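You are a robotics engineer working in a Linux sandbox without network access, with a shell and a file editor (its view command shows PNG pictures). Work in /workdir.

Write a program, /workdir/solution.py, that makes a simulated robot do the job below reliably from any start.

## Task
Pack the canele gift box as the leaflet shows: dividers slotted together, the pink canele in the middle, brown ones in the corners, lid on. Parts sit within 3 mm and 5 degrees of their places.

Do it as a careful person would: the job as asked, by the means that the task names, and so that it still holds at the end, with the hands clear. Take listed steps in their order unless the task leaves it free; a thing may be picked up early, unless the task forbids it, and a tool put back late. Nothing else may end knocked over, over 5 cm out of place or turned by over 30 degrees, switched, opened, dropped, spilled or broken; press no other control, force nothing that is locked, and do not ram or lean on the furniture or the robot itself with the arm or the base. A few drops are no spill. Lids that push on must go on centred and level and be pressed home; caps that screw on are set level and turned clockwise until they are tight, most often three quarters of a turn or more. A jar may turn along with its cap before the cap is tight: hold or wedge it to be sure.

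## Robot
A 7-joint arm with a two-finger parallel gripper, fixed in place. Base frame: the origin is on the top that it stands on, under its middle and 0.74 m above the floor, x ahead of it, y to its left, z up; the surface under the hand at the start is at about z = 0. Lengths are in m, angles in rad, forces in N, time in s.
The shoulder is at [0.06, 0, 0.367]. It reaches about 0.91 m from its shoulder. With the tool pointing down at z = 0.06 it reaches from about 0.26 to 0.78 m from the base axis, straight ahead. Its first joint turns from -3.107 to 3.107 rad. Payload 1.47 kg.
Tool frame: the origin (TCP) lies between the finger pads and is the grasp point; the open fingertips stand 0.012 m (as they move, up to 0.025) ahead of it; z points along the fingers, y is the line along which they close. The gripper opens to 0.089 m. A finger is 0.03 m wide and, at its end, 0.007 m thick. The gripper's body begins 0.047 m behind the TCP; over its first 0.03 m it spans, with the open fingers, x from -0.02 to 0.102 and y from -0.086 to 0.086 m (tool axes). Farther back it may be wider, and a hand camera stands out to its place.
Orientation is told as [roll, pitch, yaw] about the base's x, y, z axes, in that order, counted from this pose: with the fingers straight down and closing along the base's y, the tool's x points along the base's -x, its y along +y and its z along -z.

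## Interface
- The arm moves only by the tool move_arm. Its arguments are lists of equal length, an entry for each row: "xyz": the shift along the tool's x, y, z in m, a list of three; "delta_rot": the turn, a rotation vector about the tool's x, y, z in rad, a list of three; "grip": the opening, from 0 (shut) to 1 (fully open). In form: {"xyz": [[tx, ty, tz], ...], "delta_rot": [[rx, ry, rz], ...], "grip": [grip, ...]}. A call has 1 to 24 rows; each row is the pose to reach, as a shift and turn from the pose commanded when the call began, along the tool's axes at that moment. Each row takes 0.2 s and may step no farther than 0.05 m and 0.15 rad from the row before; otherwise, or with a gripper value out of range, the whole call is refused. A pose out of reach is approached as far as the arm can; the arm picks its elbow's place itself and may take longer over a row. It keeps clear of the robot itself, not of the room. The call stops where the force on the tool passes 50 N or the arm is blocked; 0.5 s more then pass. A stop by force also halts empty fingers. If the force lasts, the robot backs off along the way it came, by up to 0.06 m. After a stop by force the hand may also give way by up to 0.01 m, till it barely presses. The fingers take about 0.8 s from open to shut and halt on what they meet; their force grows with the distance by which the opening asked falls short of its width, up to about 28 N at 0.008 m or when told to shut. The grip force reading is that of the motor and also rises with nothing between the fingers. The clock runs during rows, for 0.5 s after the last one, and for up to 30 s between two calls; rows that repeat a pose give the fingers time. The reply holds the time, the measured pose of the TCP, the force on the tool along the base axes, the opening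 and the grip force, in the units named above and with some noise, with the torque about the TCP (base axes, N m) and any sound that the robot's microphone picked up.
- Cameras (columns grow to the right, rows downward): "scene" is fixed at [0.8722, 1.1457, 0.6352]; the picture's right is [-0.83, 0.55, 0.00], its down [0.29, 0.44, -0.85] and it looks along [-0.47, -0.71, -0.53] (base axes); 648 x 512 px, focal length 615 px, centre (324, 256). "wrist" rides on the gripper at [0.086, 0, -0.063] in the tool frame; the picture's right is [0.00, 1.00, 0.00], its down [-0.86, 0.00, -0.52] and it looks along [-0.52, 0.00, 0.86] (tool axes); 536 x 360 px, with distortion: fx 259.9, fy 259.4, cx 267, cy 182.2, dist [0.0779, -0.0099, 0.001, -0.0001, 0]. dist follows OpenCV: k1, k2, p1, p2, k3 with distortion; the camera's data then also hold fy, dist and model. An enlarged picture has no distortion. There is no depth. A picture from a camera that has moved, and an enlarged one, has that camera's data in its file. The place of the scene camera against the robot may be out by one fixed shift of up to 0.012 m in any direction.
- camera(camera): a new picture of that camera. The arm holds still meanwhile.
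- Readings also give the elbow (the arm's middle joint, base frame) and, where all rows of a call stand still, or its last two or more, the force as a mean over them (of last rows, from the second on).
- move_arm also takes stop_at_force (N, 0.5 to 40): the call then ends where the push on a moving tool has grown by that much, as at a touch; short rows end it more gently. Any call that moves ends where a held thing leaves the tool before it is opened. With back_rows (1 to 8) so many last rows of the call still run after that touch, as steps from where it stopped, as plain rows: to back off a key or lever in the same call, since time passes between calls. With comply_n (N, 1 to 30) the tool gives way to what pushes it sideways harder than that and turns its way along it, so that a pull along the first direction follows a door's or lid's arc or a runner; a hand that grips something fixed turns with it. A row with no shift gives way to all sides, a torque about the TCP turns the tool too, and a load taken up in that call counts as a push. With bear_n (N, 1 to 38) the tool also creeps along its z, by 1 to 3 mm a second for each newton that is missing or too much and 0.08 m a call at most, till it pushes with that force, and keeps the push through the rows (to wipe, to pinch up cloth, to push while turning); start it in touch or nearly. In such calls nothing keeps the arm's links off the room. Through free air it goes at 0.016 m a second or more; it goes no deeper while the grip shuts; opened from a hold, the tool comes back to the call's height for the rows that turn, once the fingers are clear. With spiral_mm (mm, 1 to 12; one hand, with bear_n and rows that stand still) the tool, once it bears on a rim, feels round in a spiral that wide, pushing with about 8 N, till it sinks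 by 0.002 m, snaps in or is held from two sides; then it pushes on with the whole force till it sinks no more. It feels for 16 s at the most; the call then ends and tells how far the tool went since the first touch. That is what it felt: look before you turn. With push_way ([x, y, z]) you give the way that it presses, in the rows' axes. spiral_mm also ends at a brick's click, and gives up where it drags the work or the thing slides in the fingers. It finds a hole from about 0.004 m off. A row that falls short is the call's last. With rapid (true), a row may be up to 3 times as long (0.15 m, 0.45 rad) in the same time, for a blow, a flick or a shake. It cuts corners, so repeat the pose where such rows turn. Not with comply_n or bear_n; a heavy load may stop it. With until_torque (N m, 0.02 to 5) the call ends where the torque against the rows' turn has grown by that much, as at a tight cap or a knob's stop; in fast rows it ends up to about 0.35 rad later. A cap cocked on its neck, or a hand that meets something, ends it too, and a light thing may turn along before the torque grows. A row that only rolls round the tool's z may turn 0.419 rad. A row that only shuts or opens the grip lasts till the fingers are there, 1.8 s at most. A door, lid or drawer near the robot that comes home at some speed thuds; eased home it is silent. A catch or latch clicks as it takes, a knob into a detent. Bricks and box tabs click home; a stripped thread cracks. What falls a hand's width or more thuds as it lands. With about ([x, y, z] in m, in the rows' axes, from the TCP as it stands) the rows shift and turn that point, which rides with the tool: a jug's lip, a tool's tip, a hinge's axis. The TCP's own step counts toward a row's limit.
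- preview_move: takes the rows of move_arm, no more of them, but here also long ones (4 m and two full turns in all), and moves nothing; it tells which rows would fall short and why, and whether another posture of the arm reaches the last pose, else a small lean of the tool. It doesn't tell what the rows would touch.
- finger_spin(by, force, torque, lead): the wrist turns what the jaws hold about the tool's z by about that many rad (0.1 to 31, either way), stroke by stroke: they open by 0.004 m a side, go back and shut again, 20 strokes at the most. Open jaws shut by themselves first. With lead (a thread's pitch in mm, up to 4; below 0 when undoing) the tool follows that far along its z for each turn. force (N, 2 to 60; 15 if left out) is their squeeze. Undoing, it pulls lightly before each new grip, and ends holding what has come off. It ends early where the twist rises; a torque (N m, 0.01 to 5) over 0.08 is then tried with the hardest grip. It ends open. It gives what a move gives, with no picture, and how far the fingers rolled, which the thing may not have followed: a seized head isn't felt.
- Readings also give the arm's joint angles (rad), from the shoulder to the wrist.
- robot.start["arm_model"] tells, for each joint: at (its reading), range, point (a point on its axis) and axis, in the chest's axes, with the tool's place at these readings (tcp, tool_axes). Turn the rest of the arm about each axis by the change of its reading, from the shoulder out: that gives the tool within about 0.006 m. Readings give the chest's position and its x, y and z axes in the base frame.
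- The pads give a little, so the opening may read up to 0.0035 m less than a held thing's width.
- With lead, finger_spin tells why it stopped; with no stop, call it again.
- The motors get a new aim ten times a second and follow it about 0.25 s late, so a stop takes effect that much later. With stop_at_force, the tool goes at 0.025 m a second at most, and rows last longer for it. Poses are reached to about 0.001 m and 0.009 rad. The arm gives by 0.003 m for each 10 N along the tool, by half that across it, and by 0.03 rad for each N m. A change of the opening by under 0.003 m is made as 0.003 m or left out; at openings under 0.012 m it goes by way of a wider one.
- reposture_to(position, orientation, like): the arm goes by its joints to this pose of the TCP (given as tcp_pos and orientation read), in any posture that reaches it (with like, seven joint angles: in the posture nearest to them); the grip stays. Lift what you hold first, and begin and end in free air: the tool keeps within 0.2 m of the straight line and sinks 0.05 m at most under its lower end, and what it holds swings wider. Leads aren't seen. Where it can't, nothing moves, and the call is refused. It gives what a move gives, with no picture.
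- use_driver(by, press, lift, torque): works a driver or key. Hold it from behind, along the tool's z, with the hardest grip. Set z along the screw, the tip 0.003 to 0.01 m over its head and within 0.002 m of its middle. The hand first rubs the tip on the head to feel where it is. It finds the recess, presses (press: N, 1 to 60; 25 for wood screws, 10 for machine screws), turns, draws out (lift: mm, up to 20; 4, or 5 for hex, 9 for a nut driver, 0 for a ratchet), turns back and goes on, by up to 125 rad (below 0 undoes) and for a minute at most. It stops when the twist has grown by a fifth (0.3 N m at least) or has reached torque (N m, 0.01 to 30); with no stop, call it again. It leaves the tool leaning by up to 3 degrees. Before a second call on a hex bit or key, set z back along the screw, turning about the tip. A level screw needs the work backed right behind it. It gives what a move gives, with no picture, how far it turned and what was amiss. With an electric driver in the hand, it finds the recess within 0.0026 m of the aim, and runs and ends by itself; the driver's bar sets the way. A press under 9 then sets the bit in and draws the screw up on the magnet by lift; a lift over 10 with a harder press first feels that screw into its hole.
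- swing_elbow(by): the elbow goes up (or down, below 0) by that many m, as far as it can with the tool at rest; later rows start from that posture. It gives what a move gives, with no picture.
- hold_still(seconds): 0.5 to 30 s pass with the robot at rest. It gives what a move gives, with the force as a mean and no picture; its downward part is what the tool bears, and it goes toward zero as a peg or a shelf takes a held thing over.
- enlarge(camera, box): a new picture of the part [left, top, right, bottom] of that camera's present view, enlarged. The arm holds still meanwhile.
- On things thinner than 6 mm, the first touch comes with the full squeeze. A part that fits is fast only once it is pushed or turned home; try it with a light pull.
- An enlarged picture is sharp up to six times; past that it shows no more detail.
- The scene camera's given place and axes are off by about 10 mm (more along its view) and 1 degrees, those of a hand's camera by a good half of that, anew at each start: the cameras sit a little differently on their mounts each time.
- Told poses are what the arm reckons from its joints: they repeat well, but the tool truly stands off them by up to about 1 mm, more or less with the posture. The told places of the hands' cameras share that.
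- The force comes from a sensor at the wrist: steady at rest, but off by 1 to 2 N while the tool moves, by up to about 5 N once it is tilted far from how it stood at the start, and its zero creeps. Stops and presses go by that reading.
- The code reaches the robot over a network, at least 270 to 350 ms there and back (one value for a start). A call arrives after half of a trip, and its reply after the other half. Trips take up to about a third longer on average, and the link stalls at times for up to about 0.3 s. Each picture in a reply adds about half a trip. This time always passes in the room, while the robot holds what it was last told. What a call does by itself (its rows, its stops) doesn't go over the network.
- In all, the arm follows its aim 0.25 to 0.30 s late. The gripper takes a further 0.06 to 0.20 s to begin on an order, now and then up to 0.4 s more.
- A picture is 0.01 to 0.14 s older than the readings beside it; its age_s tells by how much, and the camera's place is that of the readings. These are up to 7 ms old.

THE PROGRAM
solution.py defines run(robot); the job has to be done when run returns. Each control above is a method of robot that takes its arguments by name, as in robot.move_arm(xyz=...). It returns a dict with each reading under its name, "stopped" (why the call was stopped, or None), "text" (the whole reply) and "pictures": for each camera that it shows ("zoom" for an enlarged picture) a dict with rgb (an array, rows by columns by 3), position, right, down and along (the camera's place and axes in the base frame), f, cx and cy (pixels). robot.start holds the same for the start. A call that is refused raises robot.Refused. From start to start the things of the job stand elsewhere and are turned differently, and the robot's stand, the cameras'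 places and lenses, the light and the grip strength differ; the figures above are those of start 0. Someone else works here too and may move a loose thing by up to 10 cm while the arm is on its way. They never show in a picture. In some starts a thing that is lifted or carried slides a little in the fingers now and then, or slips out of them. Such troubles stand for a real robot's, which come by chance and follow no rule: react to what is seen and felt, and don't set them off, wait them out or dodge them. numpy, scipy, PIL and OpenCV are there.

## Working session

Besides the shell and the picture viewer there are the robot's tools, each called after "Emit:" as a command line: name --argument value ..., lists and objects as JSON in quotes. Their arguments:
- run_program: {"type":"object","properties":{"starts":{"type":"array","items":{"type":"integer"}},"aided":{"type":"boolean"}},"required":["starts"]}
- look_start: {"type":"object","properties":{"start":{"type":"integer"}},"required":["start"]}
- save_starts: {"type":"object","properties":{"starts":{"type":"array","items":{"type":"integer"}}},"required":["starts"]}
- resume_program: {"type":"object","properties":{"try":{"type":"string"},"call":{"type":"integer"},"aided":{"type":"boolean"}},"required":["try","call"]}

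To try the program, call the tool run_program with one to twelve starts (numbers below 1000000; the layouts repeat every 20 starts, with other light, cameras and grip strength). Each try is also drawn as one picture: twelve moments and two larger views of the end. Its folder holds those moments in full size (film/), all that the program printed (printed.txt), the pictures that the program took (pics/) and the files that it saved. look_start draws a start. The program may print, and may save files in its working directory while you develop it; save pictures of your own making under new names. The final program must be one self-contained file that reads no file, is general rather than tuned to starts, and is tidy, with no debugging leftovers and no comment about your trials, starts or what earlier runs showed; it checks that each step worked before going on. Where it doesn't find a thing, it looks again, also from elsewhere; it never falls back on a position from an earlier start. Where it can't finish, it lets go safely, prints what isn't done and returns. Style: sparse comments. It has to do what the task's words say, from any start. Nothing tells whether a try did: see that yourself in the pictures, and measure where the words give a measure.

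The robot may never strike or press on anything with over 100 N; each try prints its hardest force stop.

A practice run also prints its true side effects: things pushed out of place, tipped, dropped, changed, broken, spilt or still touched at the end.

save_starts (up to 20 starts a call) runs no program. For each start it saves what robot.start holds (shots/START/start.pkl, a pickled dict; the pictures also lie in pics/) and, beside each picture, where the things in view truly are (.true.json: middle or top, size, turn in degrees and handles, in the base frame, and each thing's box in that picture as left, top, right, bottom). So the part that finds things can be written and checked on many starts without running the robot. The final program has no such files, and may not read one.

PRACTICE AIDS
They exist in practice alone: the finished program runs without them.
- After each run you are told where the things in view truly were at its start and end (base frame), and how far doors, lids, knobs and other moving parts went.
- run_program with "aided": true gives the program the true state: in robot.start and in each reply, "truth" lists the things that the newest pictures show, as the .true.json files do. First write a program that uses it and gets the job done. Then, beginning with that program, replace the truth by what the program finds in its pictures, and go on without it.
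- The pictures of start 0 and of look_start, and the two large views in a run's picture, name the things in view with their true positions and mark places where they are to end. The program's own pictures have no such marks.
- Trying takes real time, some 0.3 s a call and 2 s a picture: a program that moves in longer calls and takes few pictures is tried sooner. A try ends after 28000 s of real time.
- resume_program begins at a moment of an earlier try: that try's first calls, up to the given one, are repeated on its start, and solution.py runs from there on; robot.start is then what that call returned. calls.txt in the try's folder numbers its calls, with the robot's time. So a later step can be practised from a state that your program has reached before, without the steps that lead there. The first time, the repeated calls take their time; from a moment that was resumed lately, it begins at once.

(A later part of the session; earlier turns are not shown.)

```bash
cd /workdir && cat src/c_task.py
```

```text
# ---------------------------------------------------------------- the job

# Places in the box, whose x points away from the leaflet
DIVIDER_PLACES = [("white", upright(x * CELL / 2, 0, BOX_FLOOR, QUARTER)) for x in (-1, 1)] \
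    + [("red", upright(0, y * CELL / 2, BOX_FLOOR)) for y in (-1, 1)]
CANELE_PLACES = [(colour, upright(x * CELL, y * CELL, BOX_FLOOR)) for colour, cells in (
    ("pink", [(0, 0)]), ("green", [(0, 1), (1, 0), (-1, 0), (0, -1)]),
    ("brown", [(1, 1), (-1, 1), (1, -1), (-1, -1)])) for x, y in cells]

DIVIDER_GRASP = frame((0.004, 0, 0.037)) @ FINGERS_DOWN
CANELE_HOLD = 0.0275  # the pads begin here, so that they stay above the dividers
CANELE_OPENING = 0.043
PINCH = {"pink": 0.0291, "green": 0.0297, "brown": 0.0297}
ALL_ROUND = np.radians(np.arange(-165, 166, 15))
TRIES = 5


def canele_grasp(pose, facing, tilt):
    """The hand with the top of the canele between its pads."""
    hand = hand_at(apply(pose, (0, 0, CANELE_HOLD)), facing, tilt)
    lean = lean_in(between(hand, pose))
    return hand @ frame((0.015 * np.clip(lean / 0.9, -1, 1), 0, 0.006 * ramp(abs(lean), 0.6, 1.2) - fingertip(0.036)))


def lean_in(held):
    """How far a held thing's axis is turned from the fingers' roots toward the camera."""
    return np.arctan2(held[0, 2], -held[2, 2])


def setting_down(held, spot, facing, tilt):
    """The hand's pose with the held canele resting on the spot."""
    hand = hand_at((0, 0, 0), facing, tilt)
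    foot = apply(hand @ held, CANELE_POINTS)[:, 2].min() - CANELE_PROFILE[0][1]
    return frame(spot - np.r_[apply(hand, held[:3, 3])[:2], foot]) @ hand


def knob_grasp(lid, facing, tilt):
    """The hand with the lower corner of its pads just over the lid, beside the knob's axis."""
    corner = lid[:3, 3] + (0, 0, LID_TOP + 0.003) - heading(facing) * (0.015 - 0.014 * tilt)
    return hand_at(corner, facing, tilt) @ frame((0.015, 0, -fingertip(0.024)))


class Packer:
    def __init__(self, robot):
        self.robot = robot
        self.arm = Arm(robot)
        self.lens = Lens()
        self.wrist = robot.start["pictures"]["wrist"]
        self.camera_in_hand = between(self.arm.pose, View(self.wrist, self.lens).told)
        self.box = self.leaflet = None
        self.last_seen = {}
        self.approached = []
        self.caneles = []
        self.vacated = []
        self.packed = []
        self.way_back = []
        self.in_doubt = False

    # ------------------------------------------------------------ looking

    def look(self, points=None):
        """A wrist picture, enlarged to these points."""
        size = np.array(self.wrist["rgb"].shape[1::-1], float)
        corner, extent = np.zeros(2), size
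        if points is not None:
            local = apply(np.linalg.inv(self.arm.pose @ self.camera_in_hand @ self.lens.mount), points)
            pixels = self.wrist["f"] * local[:, :2] / local[:, 2:] + (self.wrist["cx"], self.wrist["cy"])
            pixels = np.clip(pixels, 0, size)
            extent = size * np.clip(1.08 * (np.ptp(pixels, axis=0) / size).max(), 0.2, 1)
            corner = np.clip((pixels.min(0) + pixels.max(0) - extent) / 2, 0, size - extent)
        box = [int(round(v)) for v in np.r_[corner, corner + extent]]
        view = View(self.robot.enlarge(camera="wrist", box=box)["pictures"]["zoom"], self.lens)
        for side in (-1, 1):
            view = view.without(finger_points(self.arm.width, side), self.arm.pose)
        return view

    def look_at(self, pose, half, high):
        return self.look(pose[:3, 3] + corners((-half, half), (-half, half), (0, high)))

    @property
    def outward(self):
        return yaw_of(self.box)

    def overview(self, spot, distance=0.34):
        spot = polar(max(radius_of(spot), 0.3), bearing(spot))
        excess = radius_of(spot) - 0.62
        facing = self.outward if excess < 0 else bearing(spot)
        self.arm.rise(0.1)
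        self.arm.travel(vantage(spot, distance, facing, 0.26 + np.clip(2 * excess, 0, 0.5)), FULL_OPENING)
        return self.look()

    def behind_leaflet(self, pose):
        if self.leaflet is None:
            return False
        x, y = between(self.leaflet, pose)[:2, 3]
        return x < 0.012 and abs(y) < LEAFLET_HALF + 0.02

    def in_box(self, pose):
        return abs(between(self.box, pose)[:2, 3]).max() < BOX_OUTER

    def search(self, kind, spotted):
        """Looks where things of this kind were last seen, then all along the table."""
        def visits(pose):
            return sum(apart(pose, earlier) < 0.015 for earlier in self.approached)

        spots = [apply(self.box, (x, y, 0)) for x in (0, 0.12) for y in (0.22, -0.22, 0.42, -0.42, 0)]
        spots = [spot for spot in spots if radius_of(spot) < 0.9]
        if kind in self.last_seen:
            near = self.last_seen[kind]
            spots = [near] + sorted(spots, key=lambda spot: np.linalg.norm(spot - near))
        found = []
        for spot in spots:
            found += [pose for pose in spotted(self.overview(spot), spot) if not self.behind_leaflet(pose)]
            if found and min(map(visits, found)) < 3:
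                break
        if not found:
            raise Trouble(f"no {kind} is to be seen")
        self.approached.append(min(found, key=visits))
        return self.approached[-1]

    # ------------------------------------------------------------ room

    def clearance(self, hand, opening, caneles=()):
        """How near the arm comes to the table, the leaflet and these caneles."""
        points, thickness = arm_points(hand, opening)
        z = points[:, 2]
        gaps = [z]
        if self.leaflet is not None:
            x, y, _ = apply(np.linalg.inv(self.leaflet), points).T
            gaps.append(np.max([x * np.cos(LEAFLET_LEAN) + z * np.sin(LEAFLET_LEAN),
                                abs(y) - LEAFLET_HALF, z - LEAFLET_HIGH], 0))
        for pose in caneles:
            gaps.append(np.maximum(np.linalg.norm(points[:, :2] - pose[:2, 3], axis=1) - 0.019, z - 0.048))
        return (np.min(gaps, 0) - thickness).min()

    def choose(self, hands, room, caneles=(), lift=0.0):
        """Of these hand poses, one that has room and is within reach, also when lifted."""
        def merit(hand):
            return (min(self.clearance(hand, CANELE_OPENING, caneles), room) - 0.2 * strain(raised(hand, lift))
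                    - 0.001 * abs(wrap(yaw_of(hand) - self.outward)))

        for hand in sorted(hands, key=merit, reverse=True)[:6]:
            if self.clearance(hand, CANELE_OPENING) > 0 and self.arm.reaches(raised(hand, lift), hand):
                return hand
        raise OutOfReach("the arm does not get there")

    def look_closely(self, pose, distance, tilt, facings):
        self.arm.move(self.choose([vantage(pose[:3, 3], distance, facing, tilt) for facing in facings], 0.02),
                      opening=CANELE_OPENING)
        return self.look_at(pose, 0.032, CANELE_HIGH)

    def look_down_on(self, pose):
        return self.look_closely(pose, 0.19, 0.35, self.outward + ALL_ROUND)

    # ------------------------------------------------------------ the box

    def spot_box(self, view, centre, span):
        fits = recognise(view, BOX, centre, span, ROUGH, (-0.02, -0.01, 0, 0.01, 0.02), 1.5 * MM, 2)
        return fits[0].pose if fits and fits[0].match > 0.8 and fits[0].count > 30 else None

    def find_box(self):
        scene = self.robot.start["pictures"]["scene"]
        middle = bearing(np.array(scene["position"]) - np.array(scene["along"]) * scene["position"][2] / scene["along"][2])
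        self.arm.rise(0.36)
        for radius in (0.52, 0.62):
            for facing in middle + np.array([0, -0.45, 0.45, -0.9, 0.9]):
                spot = polar(radius, facing)
                self.arm.settle_posture(vantage(spot, 0.45, facing, 0.26))
                box = self.spot_box(self.look(), spot, 0.3)
                if box is not None:
                    self.take_box_pose(box, facing)
                    return
        raise Trouble("the box is not to be seen")

    def take_box_pose(self, pose, outward):
        self.box = upright(*pose[:2, 3], 0, outward + wrap(yaw_of(pose) - outward, QUARTER))

    def get_bearings(self):
        """Finds the box and the leaflet, and calibrates the camera on the box from several sides."""
        self.lens.mount = np.eye(4)
        self.find_box()
        for facing in self.outward + np.array([0, -1, 1]) * QUARTER:
            self.arm.move(vantage(self.box[:3, 3], 0.42, facing, 0.1), opening=FULL_OPENING)
            wide = self.look()
            self.leaflet = find_leaflet(wide, self.box)
            if self.leaflet is not None:
                self.take_box_pose(self.box, yaw_of(self.leaflet))
                break
        views, poses = [], []
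        for turn, ahead, aside, height in ((-1, 0.03, -0.03, 0.17), (0, 0.04, 0.06, 0.2), (1, 0.03, 0.03, 0.17),
                                           (0, 0.025, 0.035, 0.11), (0, 0.025, -0.035, 0.11)):
            side = self.box @ upright(0, 0, 0, turn * QUARTER)
            self.arm.move(hand_at(apply(side, (ahead, aside, height)), yaw_of(side)))
            views.append(self.look_at(self.box, 0.115, BOX_RIM))
            poses.append(self.spot_box(views[-1], self.box[:2, 3], 0.04))
            if poses[-1] is None:
                raise Trouble("the box is no longer where it was")
        box, match = calibrate(views, poses)
        if match < 0.7:
            raise Trouble("the pictures of the box do not agree")
        self.take_box_pose(box, self.outward)
        steps = np.linspace(-0.05, 0.05, 11)
        pixels = views[1].project(corners(steps, steps, [BOX_FLOOR]), self.box)[0]
        self.lens.tint = np.array([np.nanmedian(views[1].sample(views[1].chroma[..., k], pixels)) for k in (0, 1)])
        wide.classify()
        self.leaflet = find_leaflet(wide, self.box) if self.leaflet is not None else None
        for kind, model in (("divider", DIVIDERS["red"]), ("canele", CANELES["green"])):
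            for pose in scan(wide, model, self.box[:2, 3], 0.35, STAND_TOP, 1):
                self.last_seen[kind] = pose[:3, 3]

    def track_box(self, view):
        """Updates the box's pose from this picture; tells whether it showed the box."""
        found = fit([view], BOX, self.box, STANDING, (0.004, 0.002, 0.0015), 0.7 * MM)
        if found.match < 0.55 or found.doubt[:2].max() > 0.5 * MM:
            fits = recognise(view, BOX, self.box[:2, 3], 0.14, STANDING, tolerance=0.7 * MM, most=5)
            if not fits or fits[0].match < 0.65 or fits[0].count < 20 or fits[0].doubt[:2].max() > 0.5 * MM:
                return False
            found = fits[0]
        self.take_box_pose(found.pose, self.outward)
        return True

    def inspect(self):
        """A picture of the box from straight above."""
        self.arm.rise(0.1)
        for distance, half in ((0.28, 0.115), (0.4, 0.25), (0.28, 0.115), (0.34, 0.25), (0.28, 0.115)):
            self.arm.travel(vantage(self.box[:3, 3], distance, self.outward, 0.35), FULL_OPENING)
            before = self.box
            view = self.look_at(self.box, half, CANELE_HIGH)
            if self.track_box(view) and apart(before, self.box) < 0.015 and half < 0.2:
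                return view
        raise Trouble("the box is not to be seen")

    def line_up(self, hover):
        """Goes to hover(), a pose over the box, until a picture from there confirms the box's place."""
        for _ in range(4):
            self.arm.move(hover(), 0.03, eased=True)
            before = self.box
            if not self.track_box(self.look()):
                self.arm.move(hand_at(apply(self.box, (0.06, 0, 0.22)), self.outward), 0.03, eased=True)
                if not self.track_box(self.look()):
                    break
                if apart(before, self.box) < 0.002:
                    return self.arm.move(hover(), 0.03, eased=True)
            elif apart(before, self.box) < 0.01:
                return
        raise Trouble("the box is not to be seen")

    # ------------------------------------------------------------ dividers

    def handy(self, pose):
        """The divider's pose, with the end that suits the wrist as its x."""
        return min((pose, pose @ upright(0, 0, 0, np.pi)),
                   key=lambda p: abs(wrap(yaw_of(p) - (self.outward + wrap(bearing(p[:3, 3]) - self.outward) / 2))))

    def spot_dividers(self, view, spot, colour):
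        lids = scan(view, LID, spot, 0.3, most=1)
        found = []
        for pose in scan(view, DIVIDERS[colour], spot, 0.2, STAND_TOP):
            ribbon = any(apart(pose, lid) < LID_HALF for lid in lids)
            repeat = any(abs(between(other, pose)[1, 3]) < 0.012 for other in found)
            if not (ribbon or repeat or self.in_box(pose)):
                if fit([view], DIVIDERS[colour], pose, STANDING, (0.004, 0.002), MM).match > 0.3:
                    found.append(pose)
        return found

    def fetch_divider(self, colour):
        """Takes a divider of this colour and returns its pose in the hand."""
        model = DIVIDERS[colour]
        pose = self.handy(self.search("divider", lambda view, spot: self.spot_dividers(view, spot, colour)))
        for _ in range(3):
            self.arm.move(pose @ frame((0.012, 0, 0.052)) @ DIVIDER_GRASP, opening=0.018)
            view = self.look(apply(pose, corners((-0.09, 0.095), (-0.02, 0.02), (0, DIVIDER_HIGH))))
            poses = scan(view, model, pose[:2, 3], 0.012, STAND_TOP, 1)
            if not poses:
                raise Trouble(f"the {colour} divider is no longer there")
            found = fit([view], model, self.handy(poses[0]), STANDING, (0.005, 0.003, 0.0015))
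            aside, pose = abs(between(pose, found.pose)[1, 3]), found.pose
            if aside < 0.003 and found.match > 0.6 and found.doubt[0] < MM:
                break
        else:
            raise Trouble(f"the {colour} divider is not clearly seen")
        self.arm.move(pose @ frame((0, 0, 0.02)) @ DIVIDER_GRASP)
        if self.arm.move(pose @ DIVIDER_GRASP, 0.004, touch=5):
            raise Trouble("the fingers met something beside the divider")
        self.way_back = [self.arm.aim]
        self.arm.grip(0)
        if not 0.0015 < self.arm.width < 0.006:
            raise Trouble("the fingers missed the divider")
        self.last_seen["divider"] = pose[:3, 3]
        self.last_seen["lid"] = self.box[:3, 3] + 1.7 * (pose[:3, 3] - self.box[:3, 3])
        x, _, z = between(self.arm.pose, pose)[:3, 3]
        self.arm.rise(0.09, 0.012)
        return frame((x, 0, z)) @ FINGERS_DOWN

    def divider_in_hand(self, colour, held):
        """The pads centre it, so only its place along them is searched widely."""
        pose = self.arm.pose @ held
        view = self.look(apply(pose, corners((0.02, 0.095), (-0.01, 0.01), (0, DIVIDER_HIGH))))
        for freedom, reaches in (((0, 0.0005, 0, 0, 0, 0.008), [MM]), ((0.005, 0, 0, 0, 0, 0), [8 * MM, 3 * MM]),
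< truncated lines 302-347 >
...etch_divider(colour))
        if not self.divider_sits(colour, place):
            raise Trouble("the divider is not in its slots")

    # ------------------------------------------------------------ caneles

    def spot_caneles(self, view, spot, colour):
        seen = [(kind, pose) for kind, model in CANELES.items() for pose in scan(view, model, spot, 0.25, STAND_TOP)]
        self.caneles = [pose for _, pose in seen]
        loose = [pose for kind, pose in seen if kind == colour and not self.in_box(pose)]
        return sorted(loose, key=lambda pose: apart(pose, self.box))

    def others(self, pose):
        return [other for other in self.caneles if apart(other, pose) > 0.025]

    def locate_canele(self, colour, guess):
        """Its pose from close pictures, exactly upright if it stands."""
        model = CANELES[colour]
        views = [self.look_down_on(guess)]
        poses = scan(views[0], model, guess[:2, 3], 0.02, guess[2, 3], 1)
        if not poses:
            raise Trouble(f"the {colour} canele is no longer there")
        views.append(self.look_closely(poses[0], 0.16, -0.2, self.outward + ALL_ROUND))
        rough = fit(views, model, poses[0], (0.01, 0.01, 0.01, 0, 0, 0), (0.01, 0.005, 0.002), 0.9 * MM).pose
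        leaning = fit(views, model, rough, (0.005, 0.005, 0.005, 0.2, 0.2, 0), tolerance=0.9 * MM)
        level = min((0.0, STAND_TOP), key=lambda z: abs(z - rough[2, 3]))
        standing = fit(views, model, upright(*rough[:2, 3], level), (0.005, 0.005, 0, 0, 0, 0), tolerance=0.9 * MM)
        if standing.match > 0.6 and tilt_of(leaning.pose) < 0.14:
            return standing.pose
        views.append(self.look_closely(poses[0], 0.18, -0.2, yaw_of(self.arm.aim) + np.array([-1.6, -1.1, 1.1, 1.6])))
        middle = frame((0, 0, CANELE_HIGH / 2))
        turns = [lean * heading(k * np.pi / 4) for lean in (0.4, QUARTER) for k in range(8)] + [(np.pi, 0, 0)]
        fits = [fit(views, model, rough @ middle @ frame(turn=turn) @ np.linalg.inv(middle),
                    (0.008, 0.008, 0.008, 0.3, 0.3, 0), tolerance=0.9 * MM) for turn in turns]
        best = max(fits, key=lambda found: found.match)
        if best.match < 0.55:
            raise Trouble(f"the {colour} canele is not clearly seen")
        return best.pose

    def take_canele(self, colour, pose, hand):
        """Closes on it and returns its pose in the hand."""
        self.arm.move(raised(hand, 0.016 + 0.025 * np.sin(tilt_of(pose))), 0.03, opening=CANELE_OPENING)
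        self.arm.move(hand, 0.002, touch=3)
        if self.arm.height > hand[2, 3] + (0.006 if tilt_of(pose) > 1 else 0.002):
            raise Trouble("the fingers met something beside the canele")
        self.way_back = [self.arm.aim]
        self.arm.grip(PINCH[colour])
        if not self.arm.holding:
            raise Trouble("the fingers missed the canele")
        held = between(self.arm.pose, pose)
        held[1, 3] = 0
        return held

    def set_canele(self, goal):
        if self.arm.move(raised(goal, 0.005), 0.003, touch=3) and self.arm.height > goal[2, 3] + 0.014:
            raise Trouble("the canele met something on its way down")
        self.arm.move(raised(goal, -0.3 * MM), 0.7 * MM, touch=2.5)
        self.arm.grip(CANELE_OPENING - 0.002)
        self.arm.rise(goal[2, 3] + 0.02, 0.005)

    def stand_canele(self, colour, pose):
        """Moves a canele that lies, leans or is out of reach to where it can be taken from above."""
        others = self.others(pose)
        towards = np.arctan2(pose[1, 2], pose[0, 2])
        facings = ALL_ROUND if tilt_of(pose) < 0.1 else [towards] if tilt_of(pose) > 0.6 else [towards, towards + np.pi]
        hand = self.choose([canele_grasp(pose, facing, tilt) for tilt in (-0.2, 0, -0.35, 0.2) for facing in facings],
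                           0.004, others, 0.07)
        held = self.take_canele(colour, pose, hand)
        self.arm.rise(hand[2, 3] + 0.07, 0.01)
        ahead = [polar(radius_of(pose[:3, 3]) + step, bearing(pose[:3, 3])) for step in (0, 0.06, 0.12)]
        for spots in (self.vacated, ahead):
            spots = [spot for spot in spots if strain(hand_at(spot + (0, 0, 0.1), 0)) == 0
                     and all(apart(frame(spot), other) > 0.06 for other in others)]
            if spots:
                break
        tilt = np.clip(lean_in(held), -0.35, 1.1)
        goal = self.choose([setting_down(held, spot, facing, tilt) for spot in spots for facing in ALL_ROUND],
                           0.02, others, 0.07)
        self.arm.move(raised(goal, 0.07), 0.03, eased=True)
        self.arm.move(raised(goal, 0.02), 0.01)
        self.set_canele(goal)
        self.arm.rise(0.12)
        return upright(*(goal @ held)[:2, 3], STAND_TOP)

    def fetch_canele(self, colour):
        """Takes a canele of this colour from above and returns its pose in the hand."""
        pose = self.search("canele", lambda view, spot: self.spot_caneles(view, spot, colour))
        for _ in range(3):
            pose = self.locate_canele(colour, pose)
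            if tilt_of(pose) == 0:
                try:
                    hand = self.choose([canele_grasp(pose, facing, 0) for facing in self.outward + ALL_ROUND],
                                       0.008, self.others(pose), 0.05)
                except OutOfReach:
                    pass
                else:
                    held = self.take_canele(colour, pose, hand)
                    self.vacated.append(pose[:3, 3])
                    self.last_seen["canele"] = np.mean(self.vacated, 0)
                    self.arm.rise(0.11, 0.01)
                    return held
            pose = self.stand_canele(colour, pose)
        raise Trouble(f"the {colour} canele does not stand where it can be taken")

    def canele_home(self, place, held, facing):
        return setting_down(held, (self.box @ place)[:3, 3], facing, 0)

    def canele_in_cell(self, colour, place):
        """Where the canele stands in this cell, or None."""
        self.arm.rise(0.09)
        view = self.look_down_on(self.box @ place)
        self.track_box(self.look())
        cell, model = self.box @ place, CANELES_IN_SHADE[colour]
        poses = scan(view, model._replace(probes=model.probes[:3]), cell[:2, 3], 0.012, BOX_FLOOR, 1)
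        if not poses:
            return None
        found = max((fit([view], model, guess, (0.005, 0.005, 0, 0, 0, 0), tolerance=MM) for guess in (cell, poses[0])),
                    key=lambda found: found.match)
        return found.pose if found.match > 0.55 else None

    def pack_canele(self, colour, place):
        pose = None
        if self.in_doubt:
            self.inspect()
            pose = self.canele_in_cell(colour, place)
        if pose is None:
            held = self.fetch_canele(colour)
            over = upright(max(place[0, 3], 0.02), place[1, 3], BOX_FLOOR + 0.055)
            self.line_up(lambda: self.canele_home(over, held, self.outward))
            goal = self.canele_home(place, held, self.outward)
            self.arm.move(raised(goal, 0.045), 0.02, eased=True)
            if not self.arm.holding:
                raise Trouble("the canele is not in the fingers")
            self.set_canele(goal)
            pose = self.canele_in_cell(colour, place)
        for _ in range(3):
            if pose is None:
                break
            if apart(pose, self.box @ place) < 0.002:
                self.packed.append((colour, place, self.box))
                return
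            held = self.take_canele(colour, pose, canele_grasp(pose, self.outward, 0))
            self.arm.rise(self.arm.height + 0.005, 0.002)
            self.set_canele(self.canele_home(place, held, self.outward))
            pose = self.canele_in_cell(colour, place)
        raise Trouble(f"the {colour} canele does not stand in the middle of its cell")

    def check_caneles(self):
        """Sees to caneles that are missing, or were packed before the box was moved."""
        view = self.inspect()
        for colour, place, box in self.packed[:len(CANELE_PLACES)]:
            if apart(box, self.box) > 0.005 or not view.share(colour, ring(0.009, 0.034, 12), self.box @ place) > 0.5:
                self.in_doubt = True
                self.pack_canele(colour, place)

    # ------------------------------------------------------------ the lid

    def lid_home(self, held):
        """The hand's pose with the lid on the box, from the side that leaves the arm most room."""
        hands = [self.box @ upright(0, 0, BOX_FLOOR, k * QUARTER) @ np.linalg.inv(held) for k in range(4)]
        return max(hands, key=lambda hand: min(self.clearance(hand, 0.04), 0.04) - 0.02 * abs(wrist_turn(hand)))

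    def spot_lids(self, view, spot):
        return [found.pose for found in recognise(view, LID, spot, 0.25, STANDING, most=2) if found.match > 0.6]

    def take_lid(self, lid, freedom):
        """Takes it by the knob and returns its pose in the hand."""
        radial = bearing(lid[:3, 3])

        def merit(choice):
            hand = knob_grasp(lid, *choice)
            room = min(self.clearance(pose, 0.04) for pose in (hand, self.lid_home(between(hand, lid))))
            return min(room, 0.04) - 0.02 * abs(choice[0] - radial) - 0.03 * choice[1]

        choices = [(radial + turn, tilt) for turn in (-0.4, -0.2, 0, 0.2, 0.4) for tilt in (0.65, 0.8, 0.9)]
        for facing, tilt in sorted(choices, key=merit, reverse=True):
            if self.arm.reaches(frame(0.012 * heading(radial)) @ knob_grasp(lid, facing, tilt)):
                break
        else:
            raise OutOfReach("the lid is out of reach")
        self.arm.move(knob_grasp(lid, facing, tilt) @ frame((0.02, 0, -0.05)), opening=0.06)
        found = fit([self.look()], LID, lid, freedom, tolerance=0.8 * MM)
        if found.match < 0.55:
            raise Trouble("the lid is no longer there")
        hand = knob_grasp(found.pose, facing, tilt)
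        self.arm.move(raised(hand, 0.03), opening=0.045)
        if self.arm.move(hand, 0.004, touch=5):
            raise Trouble("the fingers met something beside the knob")
        self.way_back = [self.arm.aim]
        self.arm.grip(0)
        if not 0.017 < self.arm.width < 0.03:
            raise Trouble("the fingers missed the knob")
        held = between(self.arm.pose, found.pose)
        self.arm.move(raised(self.arm.aim, 0.07), 0.015)
        return held

    def carry_lid(self, held):
        """Brings it to the box without passing over the leaflet's foot."""
        x, y = between(self.box, self.arm.pose @ held)[:2, 3]
        stations = [frame(self.box[:3, :3] @ (0.0, np.sign(y) * 0.2, 0.1)) @ self.lid_home(held)]
        if x < 0:
            stations.insert(0, frame(self.box[:3, :3] @ (-x, np.sign(y) * 0.7 * x, 0)) @ self.arm.aim)
        for station in stations:
            self.arm.move(station, 0.025, eased=True)
            self.way_back.append(station)

    def lid_in_hand(self, held):
        found = fit([self.look()], LID, self.arm.pose @ held, (0.005, 0.005, 0.005, 0.05, 0.05, 0.05), tolerance=0.8 * MM)
        if found.match < 0.45:
            raise Trouble("the lid is not in the fingers as it was")
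        return between(self.arm.pose, found.pose)

    def lower_lid(self, held):
        for x, y in ((0, 0), (1, 0), (-1, 0), (0, 1), (0, -1), (0, 0)):
            self.arm.move(raised(self.lid_home(held), 0.05), 0.025, eased=True)
            held = self.lid_in_hand(held)
            goal = frame(self.box[:3, :3] @ (x * 1.3 * MM, y * 1.3 * MM, 0)) @ self.lid_home(held)
            self.arm.move(raised(goal, 0.044), 0.01)
            if self.arm.move(raised(goal, 0.018), 1.3 * MM, touch=3):
                if self.arm.height > goal[2, 3] + 0.031:
                    raise Trouble("the lid met something above the box")
            else:
                self.arm.move(raised(goal, -0.004), 0.002, touch=8)
                if self.arm.height < goal[2, 3] + 0.004:
                    self.arm.grip(0.045)
                    return self.arm.move(raised(self.arm.aim, 0.04), 0.015)
        raise Trouble("the lid does not go on")

    def lid_over_box(self):
        """The lid's pose if it is on the box, however it sits, or None."""
        self.arm.rise(0.12)
        self.arm.travel(vantage(self.box[:3, 3], 0.33, self.outward, 0.35), FULL_OPENING)
        view = self.look_at(self.box, 0.125, 0.07)
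        fits = recognise(view, LID, self.box[:2, 3], 0.05, (0.005, 0.005, 0.01, 0.1, 0.1, 0.05), (BOX_FLOOR, 0.02, BOX_RIM), most=1)
        return fits[0].pose if fits and fits[0].match > 0.6 else None

    def lid_sits(self, lid):
        return lid is not None and abs(lid[2, 3] - BOX_FLOOR) < 0.0025 and tilt_of(lid) < 0.035

    def pack_lid(self):
        lid = self.lid_over_box() if self.in_doubt else None
        if self.lid_sits(lid):
            return
        if lid is None:
            if self.in_doubt:
                self.inspect()
            held = self.take_lid(self.search("lid", self.spot_lids), STANDING)
            self.carry_lid(held)
        else:
            held = self.take_lid(lid, (0.005, 0.005, 0.005, 0.05, 0.05, 0.05))
        self.lower_lid(self.lid_in_hand(held))
        if not self.lid_sits(self.lid_over_box()):
            raise Trouble("the lid is not home")

    # ------------------------------------------------------------ all of it

    def let_go(self):
        """Puts back what is in the fingers and lifts the hand."""
        if self.arm.holding and self.way_back:
            taken_at = self.way_back[0]
            with suppress(Trouble):
                self.arm.rise(taken_at[2, 3] + 0.06, 0.01)
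                for station in self.way_back[:0:-1] + [raised(taken_at, 0.06)]:
                    self.arm.move(station, 0.025, eased=True)
                self.arm.move(taken_at, 0.002, touch=3)
        with suppress(Trouble):
            self.arm.grip(min(self.arm.width + 0.012, FULL_OPENING))
            self.arm.rise(0.12)

    def persist(self, step, *args):
        for attempt in range(TRIES):
            self.in_doubt = attempt > 0
            try:
                return step(*args)
            except (Trouble, self.robot.Refused):
                self.let_go()
                if attempt == TRIES - 1:
                    raise


def run(robot):
    packer = Packer(robot)
    steps = [("finding the box", packer.get_bearings, ())]
    steps += [(f"a {place[0]} divider", packer.pack_divider, place) for place in DIVIDER_PLACES]
    steps += [(f"a {place[0]} canele", packer.pack_canele, place) for place in CANELE_PLACES]
    steps += [("the check of the caneles", packer.check_caneles, ()), ("the lid", packer.pack_lid, ())]
    for number, (_, step, args) in enumerate(steps):
        try:
            packer.persist(step, *args)
        except (Trouble, robot.Refused) as trouble:
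            print(f"Stopped, as {trouble}. Not done: {', '.join(name for name, _, _ in steps[number:])}.")
            return
    print("The gift box is packed.")
```

View /workdir/m1.png

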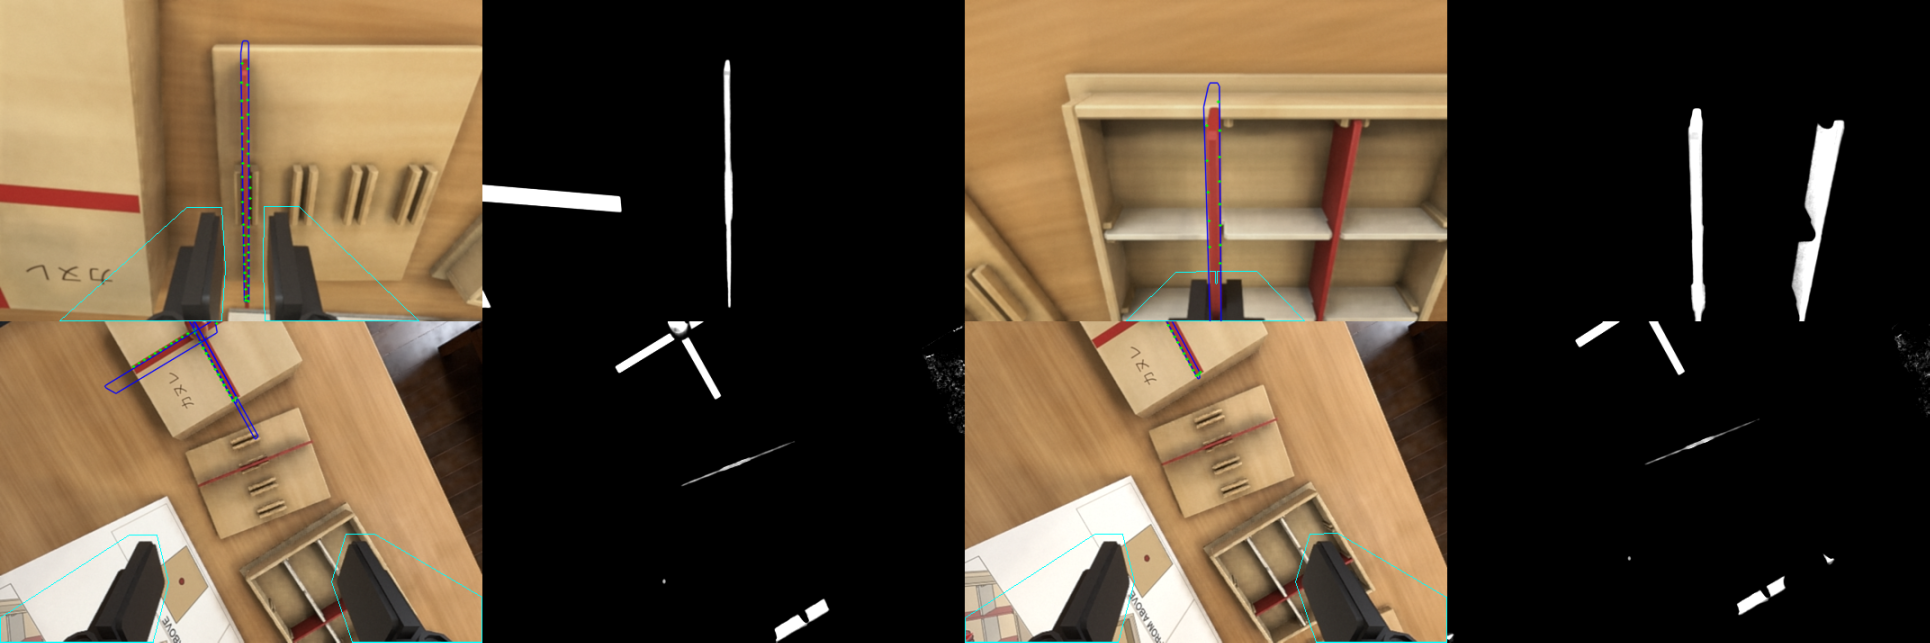

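```bash
cd /workdir && sed -n 296,352p src/c_task.py; cat dev/d9.py; cat dev/d8.py; ls runs | tail -30; cat dev/off.py
```

```text
    def divider_in_hand(self, colour, held):
        """The pads centre it, so only its place along them is searched widely."""
        pose = self.arm.pose @ held
        view = self.look(apply(pose, corners((0.02, 0.095), (-0.01, 0.01), (0, DIVIDER_HIGH))))
        for freedom, reaches in (((0, 0.0005, 0, 0, 0, 0.008), [MM]), ((0.005, 0, 0, 0, 0, 0), [8 * MM, 3 * MM]),
                                 ((0.002, 0.0003, 0, 0, 0, 0.004), [MM])):
            found = fit([view], DIVIDERS[colour], pose, freedom, reaches)
            pose = found.pose
        if found.match < 0.5 or found.doubt[0] > MM:
            raise Trouble("the divider is not in the fingers as it was")
        return between(self.arm.pose, pose)

    def insert_divider(self, colour, place, held):
        def home():
            return self.handy(self.box @ place) @ np.linalg.inv(held)

        for offsets in (((0, 0), (1, 0), (0, 1), (0, -1)), ((0, 0), (-1, 0), (1, 1), (1, -1))):
            self.line_up(lambda: raised(home() @ frame((0.02, 0, 0)), 0.06))
            held = self.divider_in_hand(colour, held)
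            goal = home()
            self.arm.move(raised(goal, 0.036), 0.02)
            for x, y in offsets:
                aim = goal @ frame((x * 1.2 * MM, y * 1.2 * MM, 0))
                if not self.arm.move(raised(aim, 0.016), 1.3 * MM, touch=3):
                    touched = self.arm.move(raised(aim, -0.003), 0.002, touch=5)
                    short = self.arm.height - goal[2, 3]
                    if short < 0.007:
                        self.arm.grip(0.013)
                        if short > 1.5 * MM or not touched:
                            self.press_divider(place)
                        return
                self.arm.rise(goal[2, 3] + 0.03, 0.005)
        raise Trouble("the divider does not go in")

    def press_divider(self, place):
        top = self.handy(self.box @ place) @ frame((0, 0, DIVIDER_HIGH + fingertip(0))) @ FINGERS_DOWN
        self.arm.rise(top[2, 3] + 0.012, 0.01)
        self.arm.grip(0)
        self.arm.move(raised(top, -0.002), 0.002, touch=5)
        if self.arm.height > top[2, 3] + 0.0025:
            raise Trouble("the divider does not go down")

    def divider_sits(self, colour, place):
        view = self.inspect()
        found = fit([view], DIVIDERS[colour], self.box @ place, (0.001, 0.003, 0, 0, 0, 0.02), (0.003, 0.0015), MM)
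        return found.match > 0.5 and apart(found.pose, self.box @ place) < 0.002

    def pack_divider(self, colour, place):
        if self.in_doubt and self.divider_sits(colour, place):
            return self.press_divider(place)
        self.insert_divider(colour, place, self.fetch_divider(colour))
        if not self.divider_sits(colour, place):
            raise Trouble("the divider is not in its slots")

    # ------------------------------------------------------------ caneles

from r import *
from scipy.ndimage import map_coordinates as mc
np.set_printoptions(suppress=True,linewidth=200,precision=2)
# brightness profile across the ribs' tops, seen by the two low calibration views
ys=np.arange(-0.008,0.008,0.0001)
res=[]
for name in ['019_start%d'%k for k in (31,38,59,43)]+['018_start%d'%k for k in (20,22,23,24)]:
    R=Run(name); ns=[n for n,p in R.pics.items() if 'get_bearings' in p['who']][-2:]
    box=[p['box'] for n,p in R.pics.items() if n>ns[-1]][0]
    row=[]
    for y0 in (0.0275,-0.0275):
        est=[]
        for n in ns:
            w=R.view(n); cam=between(box,w.camera)[:3,3]
            z=0.028; 
            xs=np.linspace(0.0782,0.0792,4)
            P=np.array([[(x,y0+y,z) for y in ys] for x in xs]); pr=w.sample(w.light,w.project(P,box)[0]).mean(0)
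            t=np.exp(-((abs(ys[40:-40,None]-ys[None])-0.0037)/0.0009)**2)
            c=ys[40:-40][(t@pr/t.sum(1)).argmax()]
            est.append((y0+c,(y0+c-cam[1])/(cam[2]-z)))
        (a,sa),(b,sb)=est; dz=(a-b)/(sa-sb); row+= [(a-sa*dz)*1000,(z+dz)*1000]
    res.append(row); print(name,np.array(row))
print(np.median(res,0))
ims=[]
R=Run('019_start38')
for n in (75,82):
    f=[f for f in R.log['fits'] if f['n']==[n]][-1]; w=R.view(n)
    ims+=[draw(w,DIVIDERS['red'],f['pose']),gray(w.maps['red'])]
R=Run('019_start31')
for n in (78,80):
    w=R.view(n); im=draw(w); spot=np.array([.39,.6,0])
    for pose in scan(w,DIVIDERS['red'],spot,0.2,STAND_TOP):
        im=draw(w,DIVIDERS['red'],pose,img=im); print(n,show(pose),fit([w],DIVIDERS['red'],pose,STANDING,(0.004,0.002),MM).match)
    print('lids',[show(p) for p in scan(w,LID,spot,0.3,most=2)])
    ims+=[im,gray(w.maps['red'])]
grid([cv2.resize(i,(536,357)) for i in ims],4,'/workdir/m1.png',0.9)
from r import *
np.set_printoptions(suppress=True,linewidth=200,precision=2)
class Fake(Packer):
    def __init__(s): pass
    def look(s,points=None): return s.w
class A: pass
rows=[]
for name in ['018_start%d'%k for k in (20,22,23,24,28,33,39,46)]:
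    R=Run(name); fits=R.log['fits']
    for i,f in enumerate(fits):
        if f['who']!='divider_in_hand' or not any(g['who']=='fetch_divider' for g in fits[max(0,i-3):i]): continue
        w=R.view(f['n'][0]); P=Fake(); P.w=w; P.arm=A(); P.arm.pose=w.hand
        held=between(w.hand,f['guess']); h=frame((held[0,3],0,held[2,3]))@FINGERS_DOWN
        try: r=P.divider_in_hand(f['model'][4:],h)
        except Trouble as e: print(name,f['n'],e); continue
        pose=w.hand@r; mid=apply(pose,(0,0,.013)); t=min(tru(w,'box divider'),key=lambda t:np.linalg.norm(t['centre']-mid))
        box=[x for x in fits[:i] if x['model']=='box'][-1]['pose']; eb=box[:3,3]+(0,0,.016)-tru(w,'paulownia box')[0]['centre']
        rows.append(np.r_[((mid-t['centre']-eb)@pose[:3,:3]*1000)[:2],np.degrees(yaw_of(between(h,r)))])
rows=np.array(rows); print(len(rows),rows.mean(0),rows.std(0),abs(rows).max(0))
011_start4
011_start42
011_start55
011_start68
011_start72
011_start90
012_start1
013_start1
014_start1
015_start1
015_start3
015_start5
015_start7
016_start1
016_start10
016_start3
016_start9
017_start1
018_start20
018_start22
018_start23
018_start24
018_start28
018_start33
018_start39
018_start46
019_start31
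019_start38
019_start43
019_start59
import json,glob,cv2,numpy as np,pickle,os
from scipy.spatial.transform import Rotation as Rot
np.set_printoptions(suppress=True,linewidth=200,precision=4)
def load(f):
    f=glob.glob(f+'*.png')[0] if not f.endswith('.png') else f
    d=json.load(open(f[:-4]+'.json'))
    d={k:(np.array(v) if isinstance(v,list) else v) for k,v in d.items()}
    d['rgb']=cv2.imread(f)[:,:,::-1].copy(); d['file']=f
    return d
def proj(d,P,m=np.zeros(6)):
    R=np.array([d['right'],d['down'],d['along']]); R=Rot.from_matrix(R).as_matrix()
    c=((P-d['position'])@R.T-m[3:6])@Rot.from_rotvec(m[:3]).as_matrix()
    x,y=c[...,0]/c[...,2],c[...,1]/c[...,2]
    if 'dist' in d:
        k1,k2,p1,p2,k3=d['dist']; r=x*x+y*y; s=1+k1*r+k2*r*r
        x,y=x*s+2*p1*x*y+p2*(r+2*x*x),y*s+p1*(r+2*y*y)+2*p2*x*y
    k=1+(m[6] if len(m)>6 else 0)
    return np.stack([d['f']*x*k+d['cx'],d.get('fy',d['f'])*y*k+d['cy']],-1)
def rz(a): return Rot.from_rotvec([0,0,a]).as_matrix()
```

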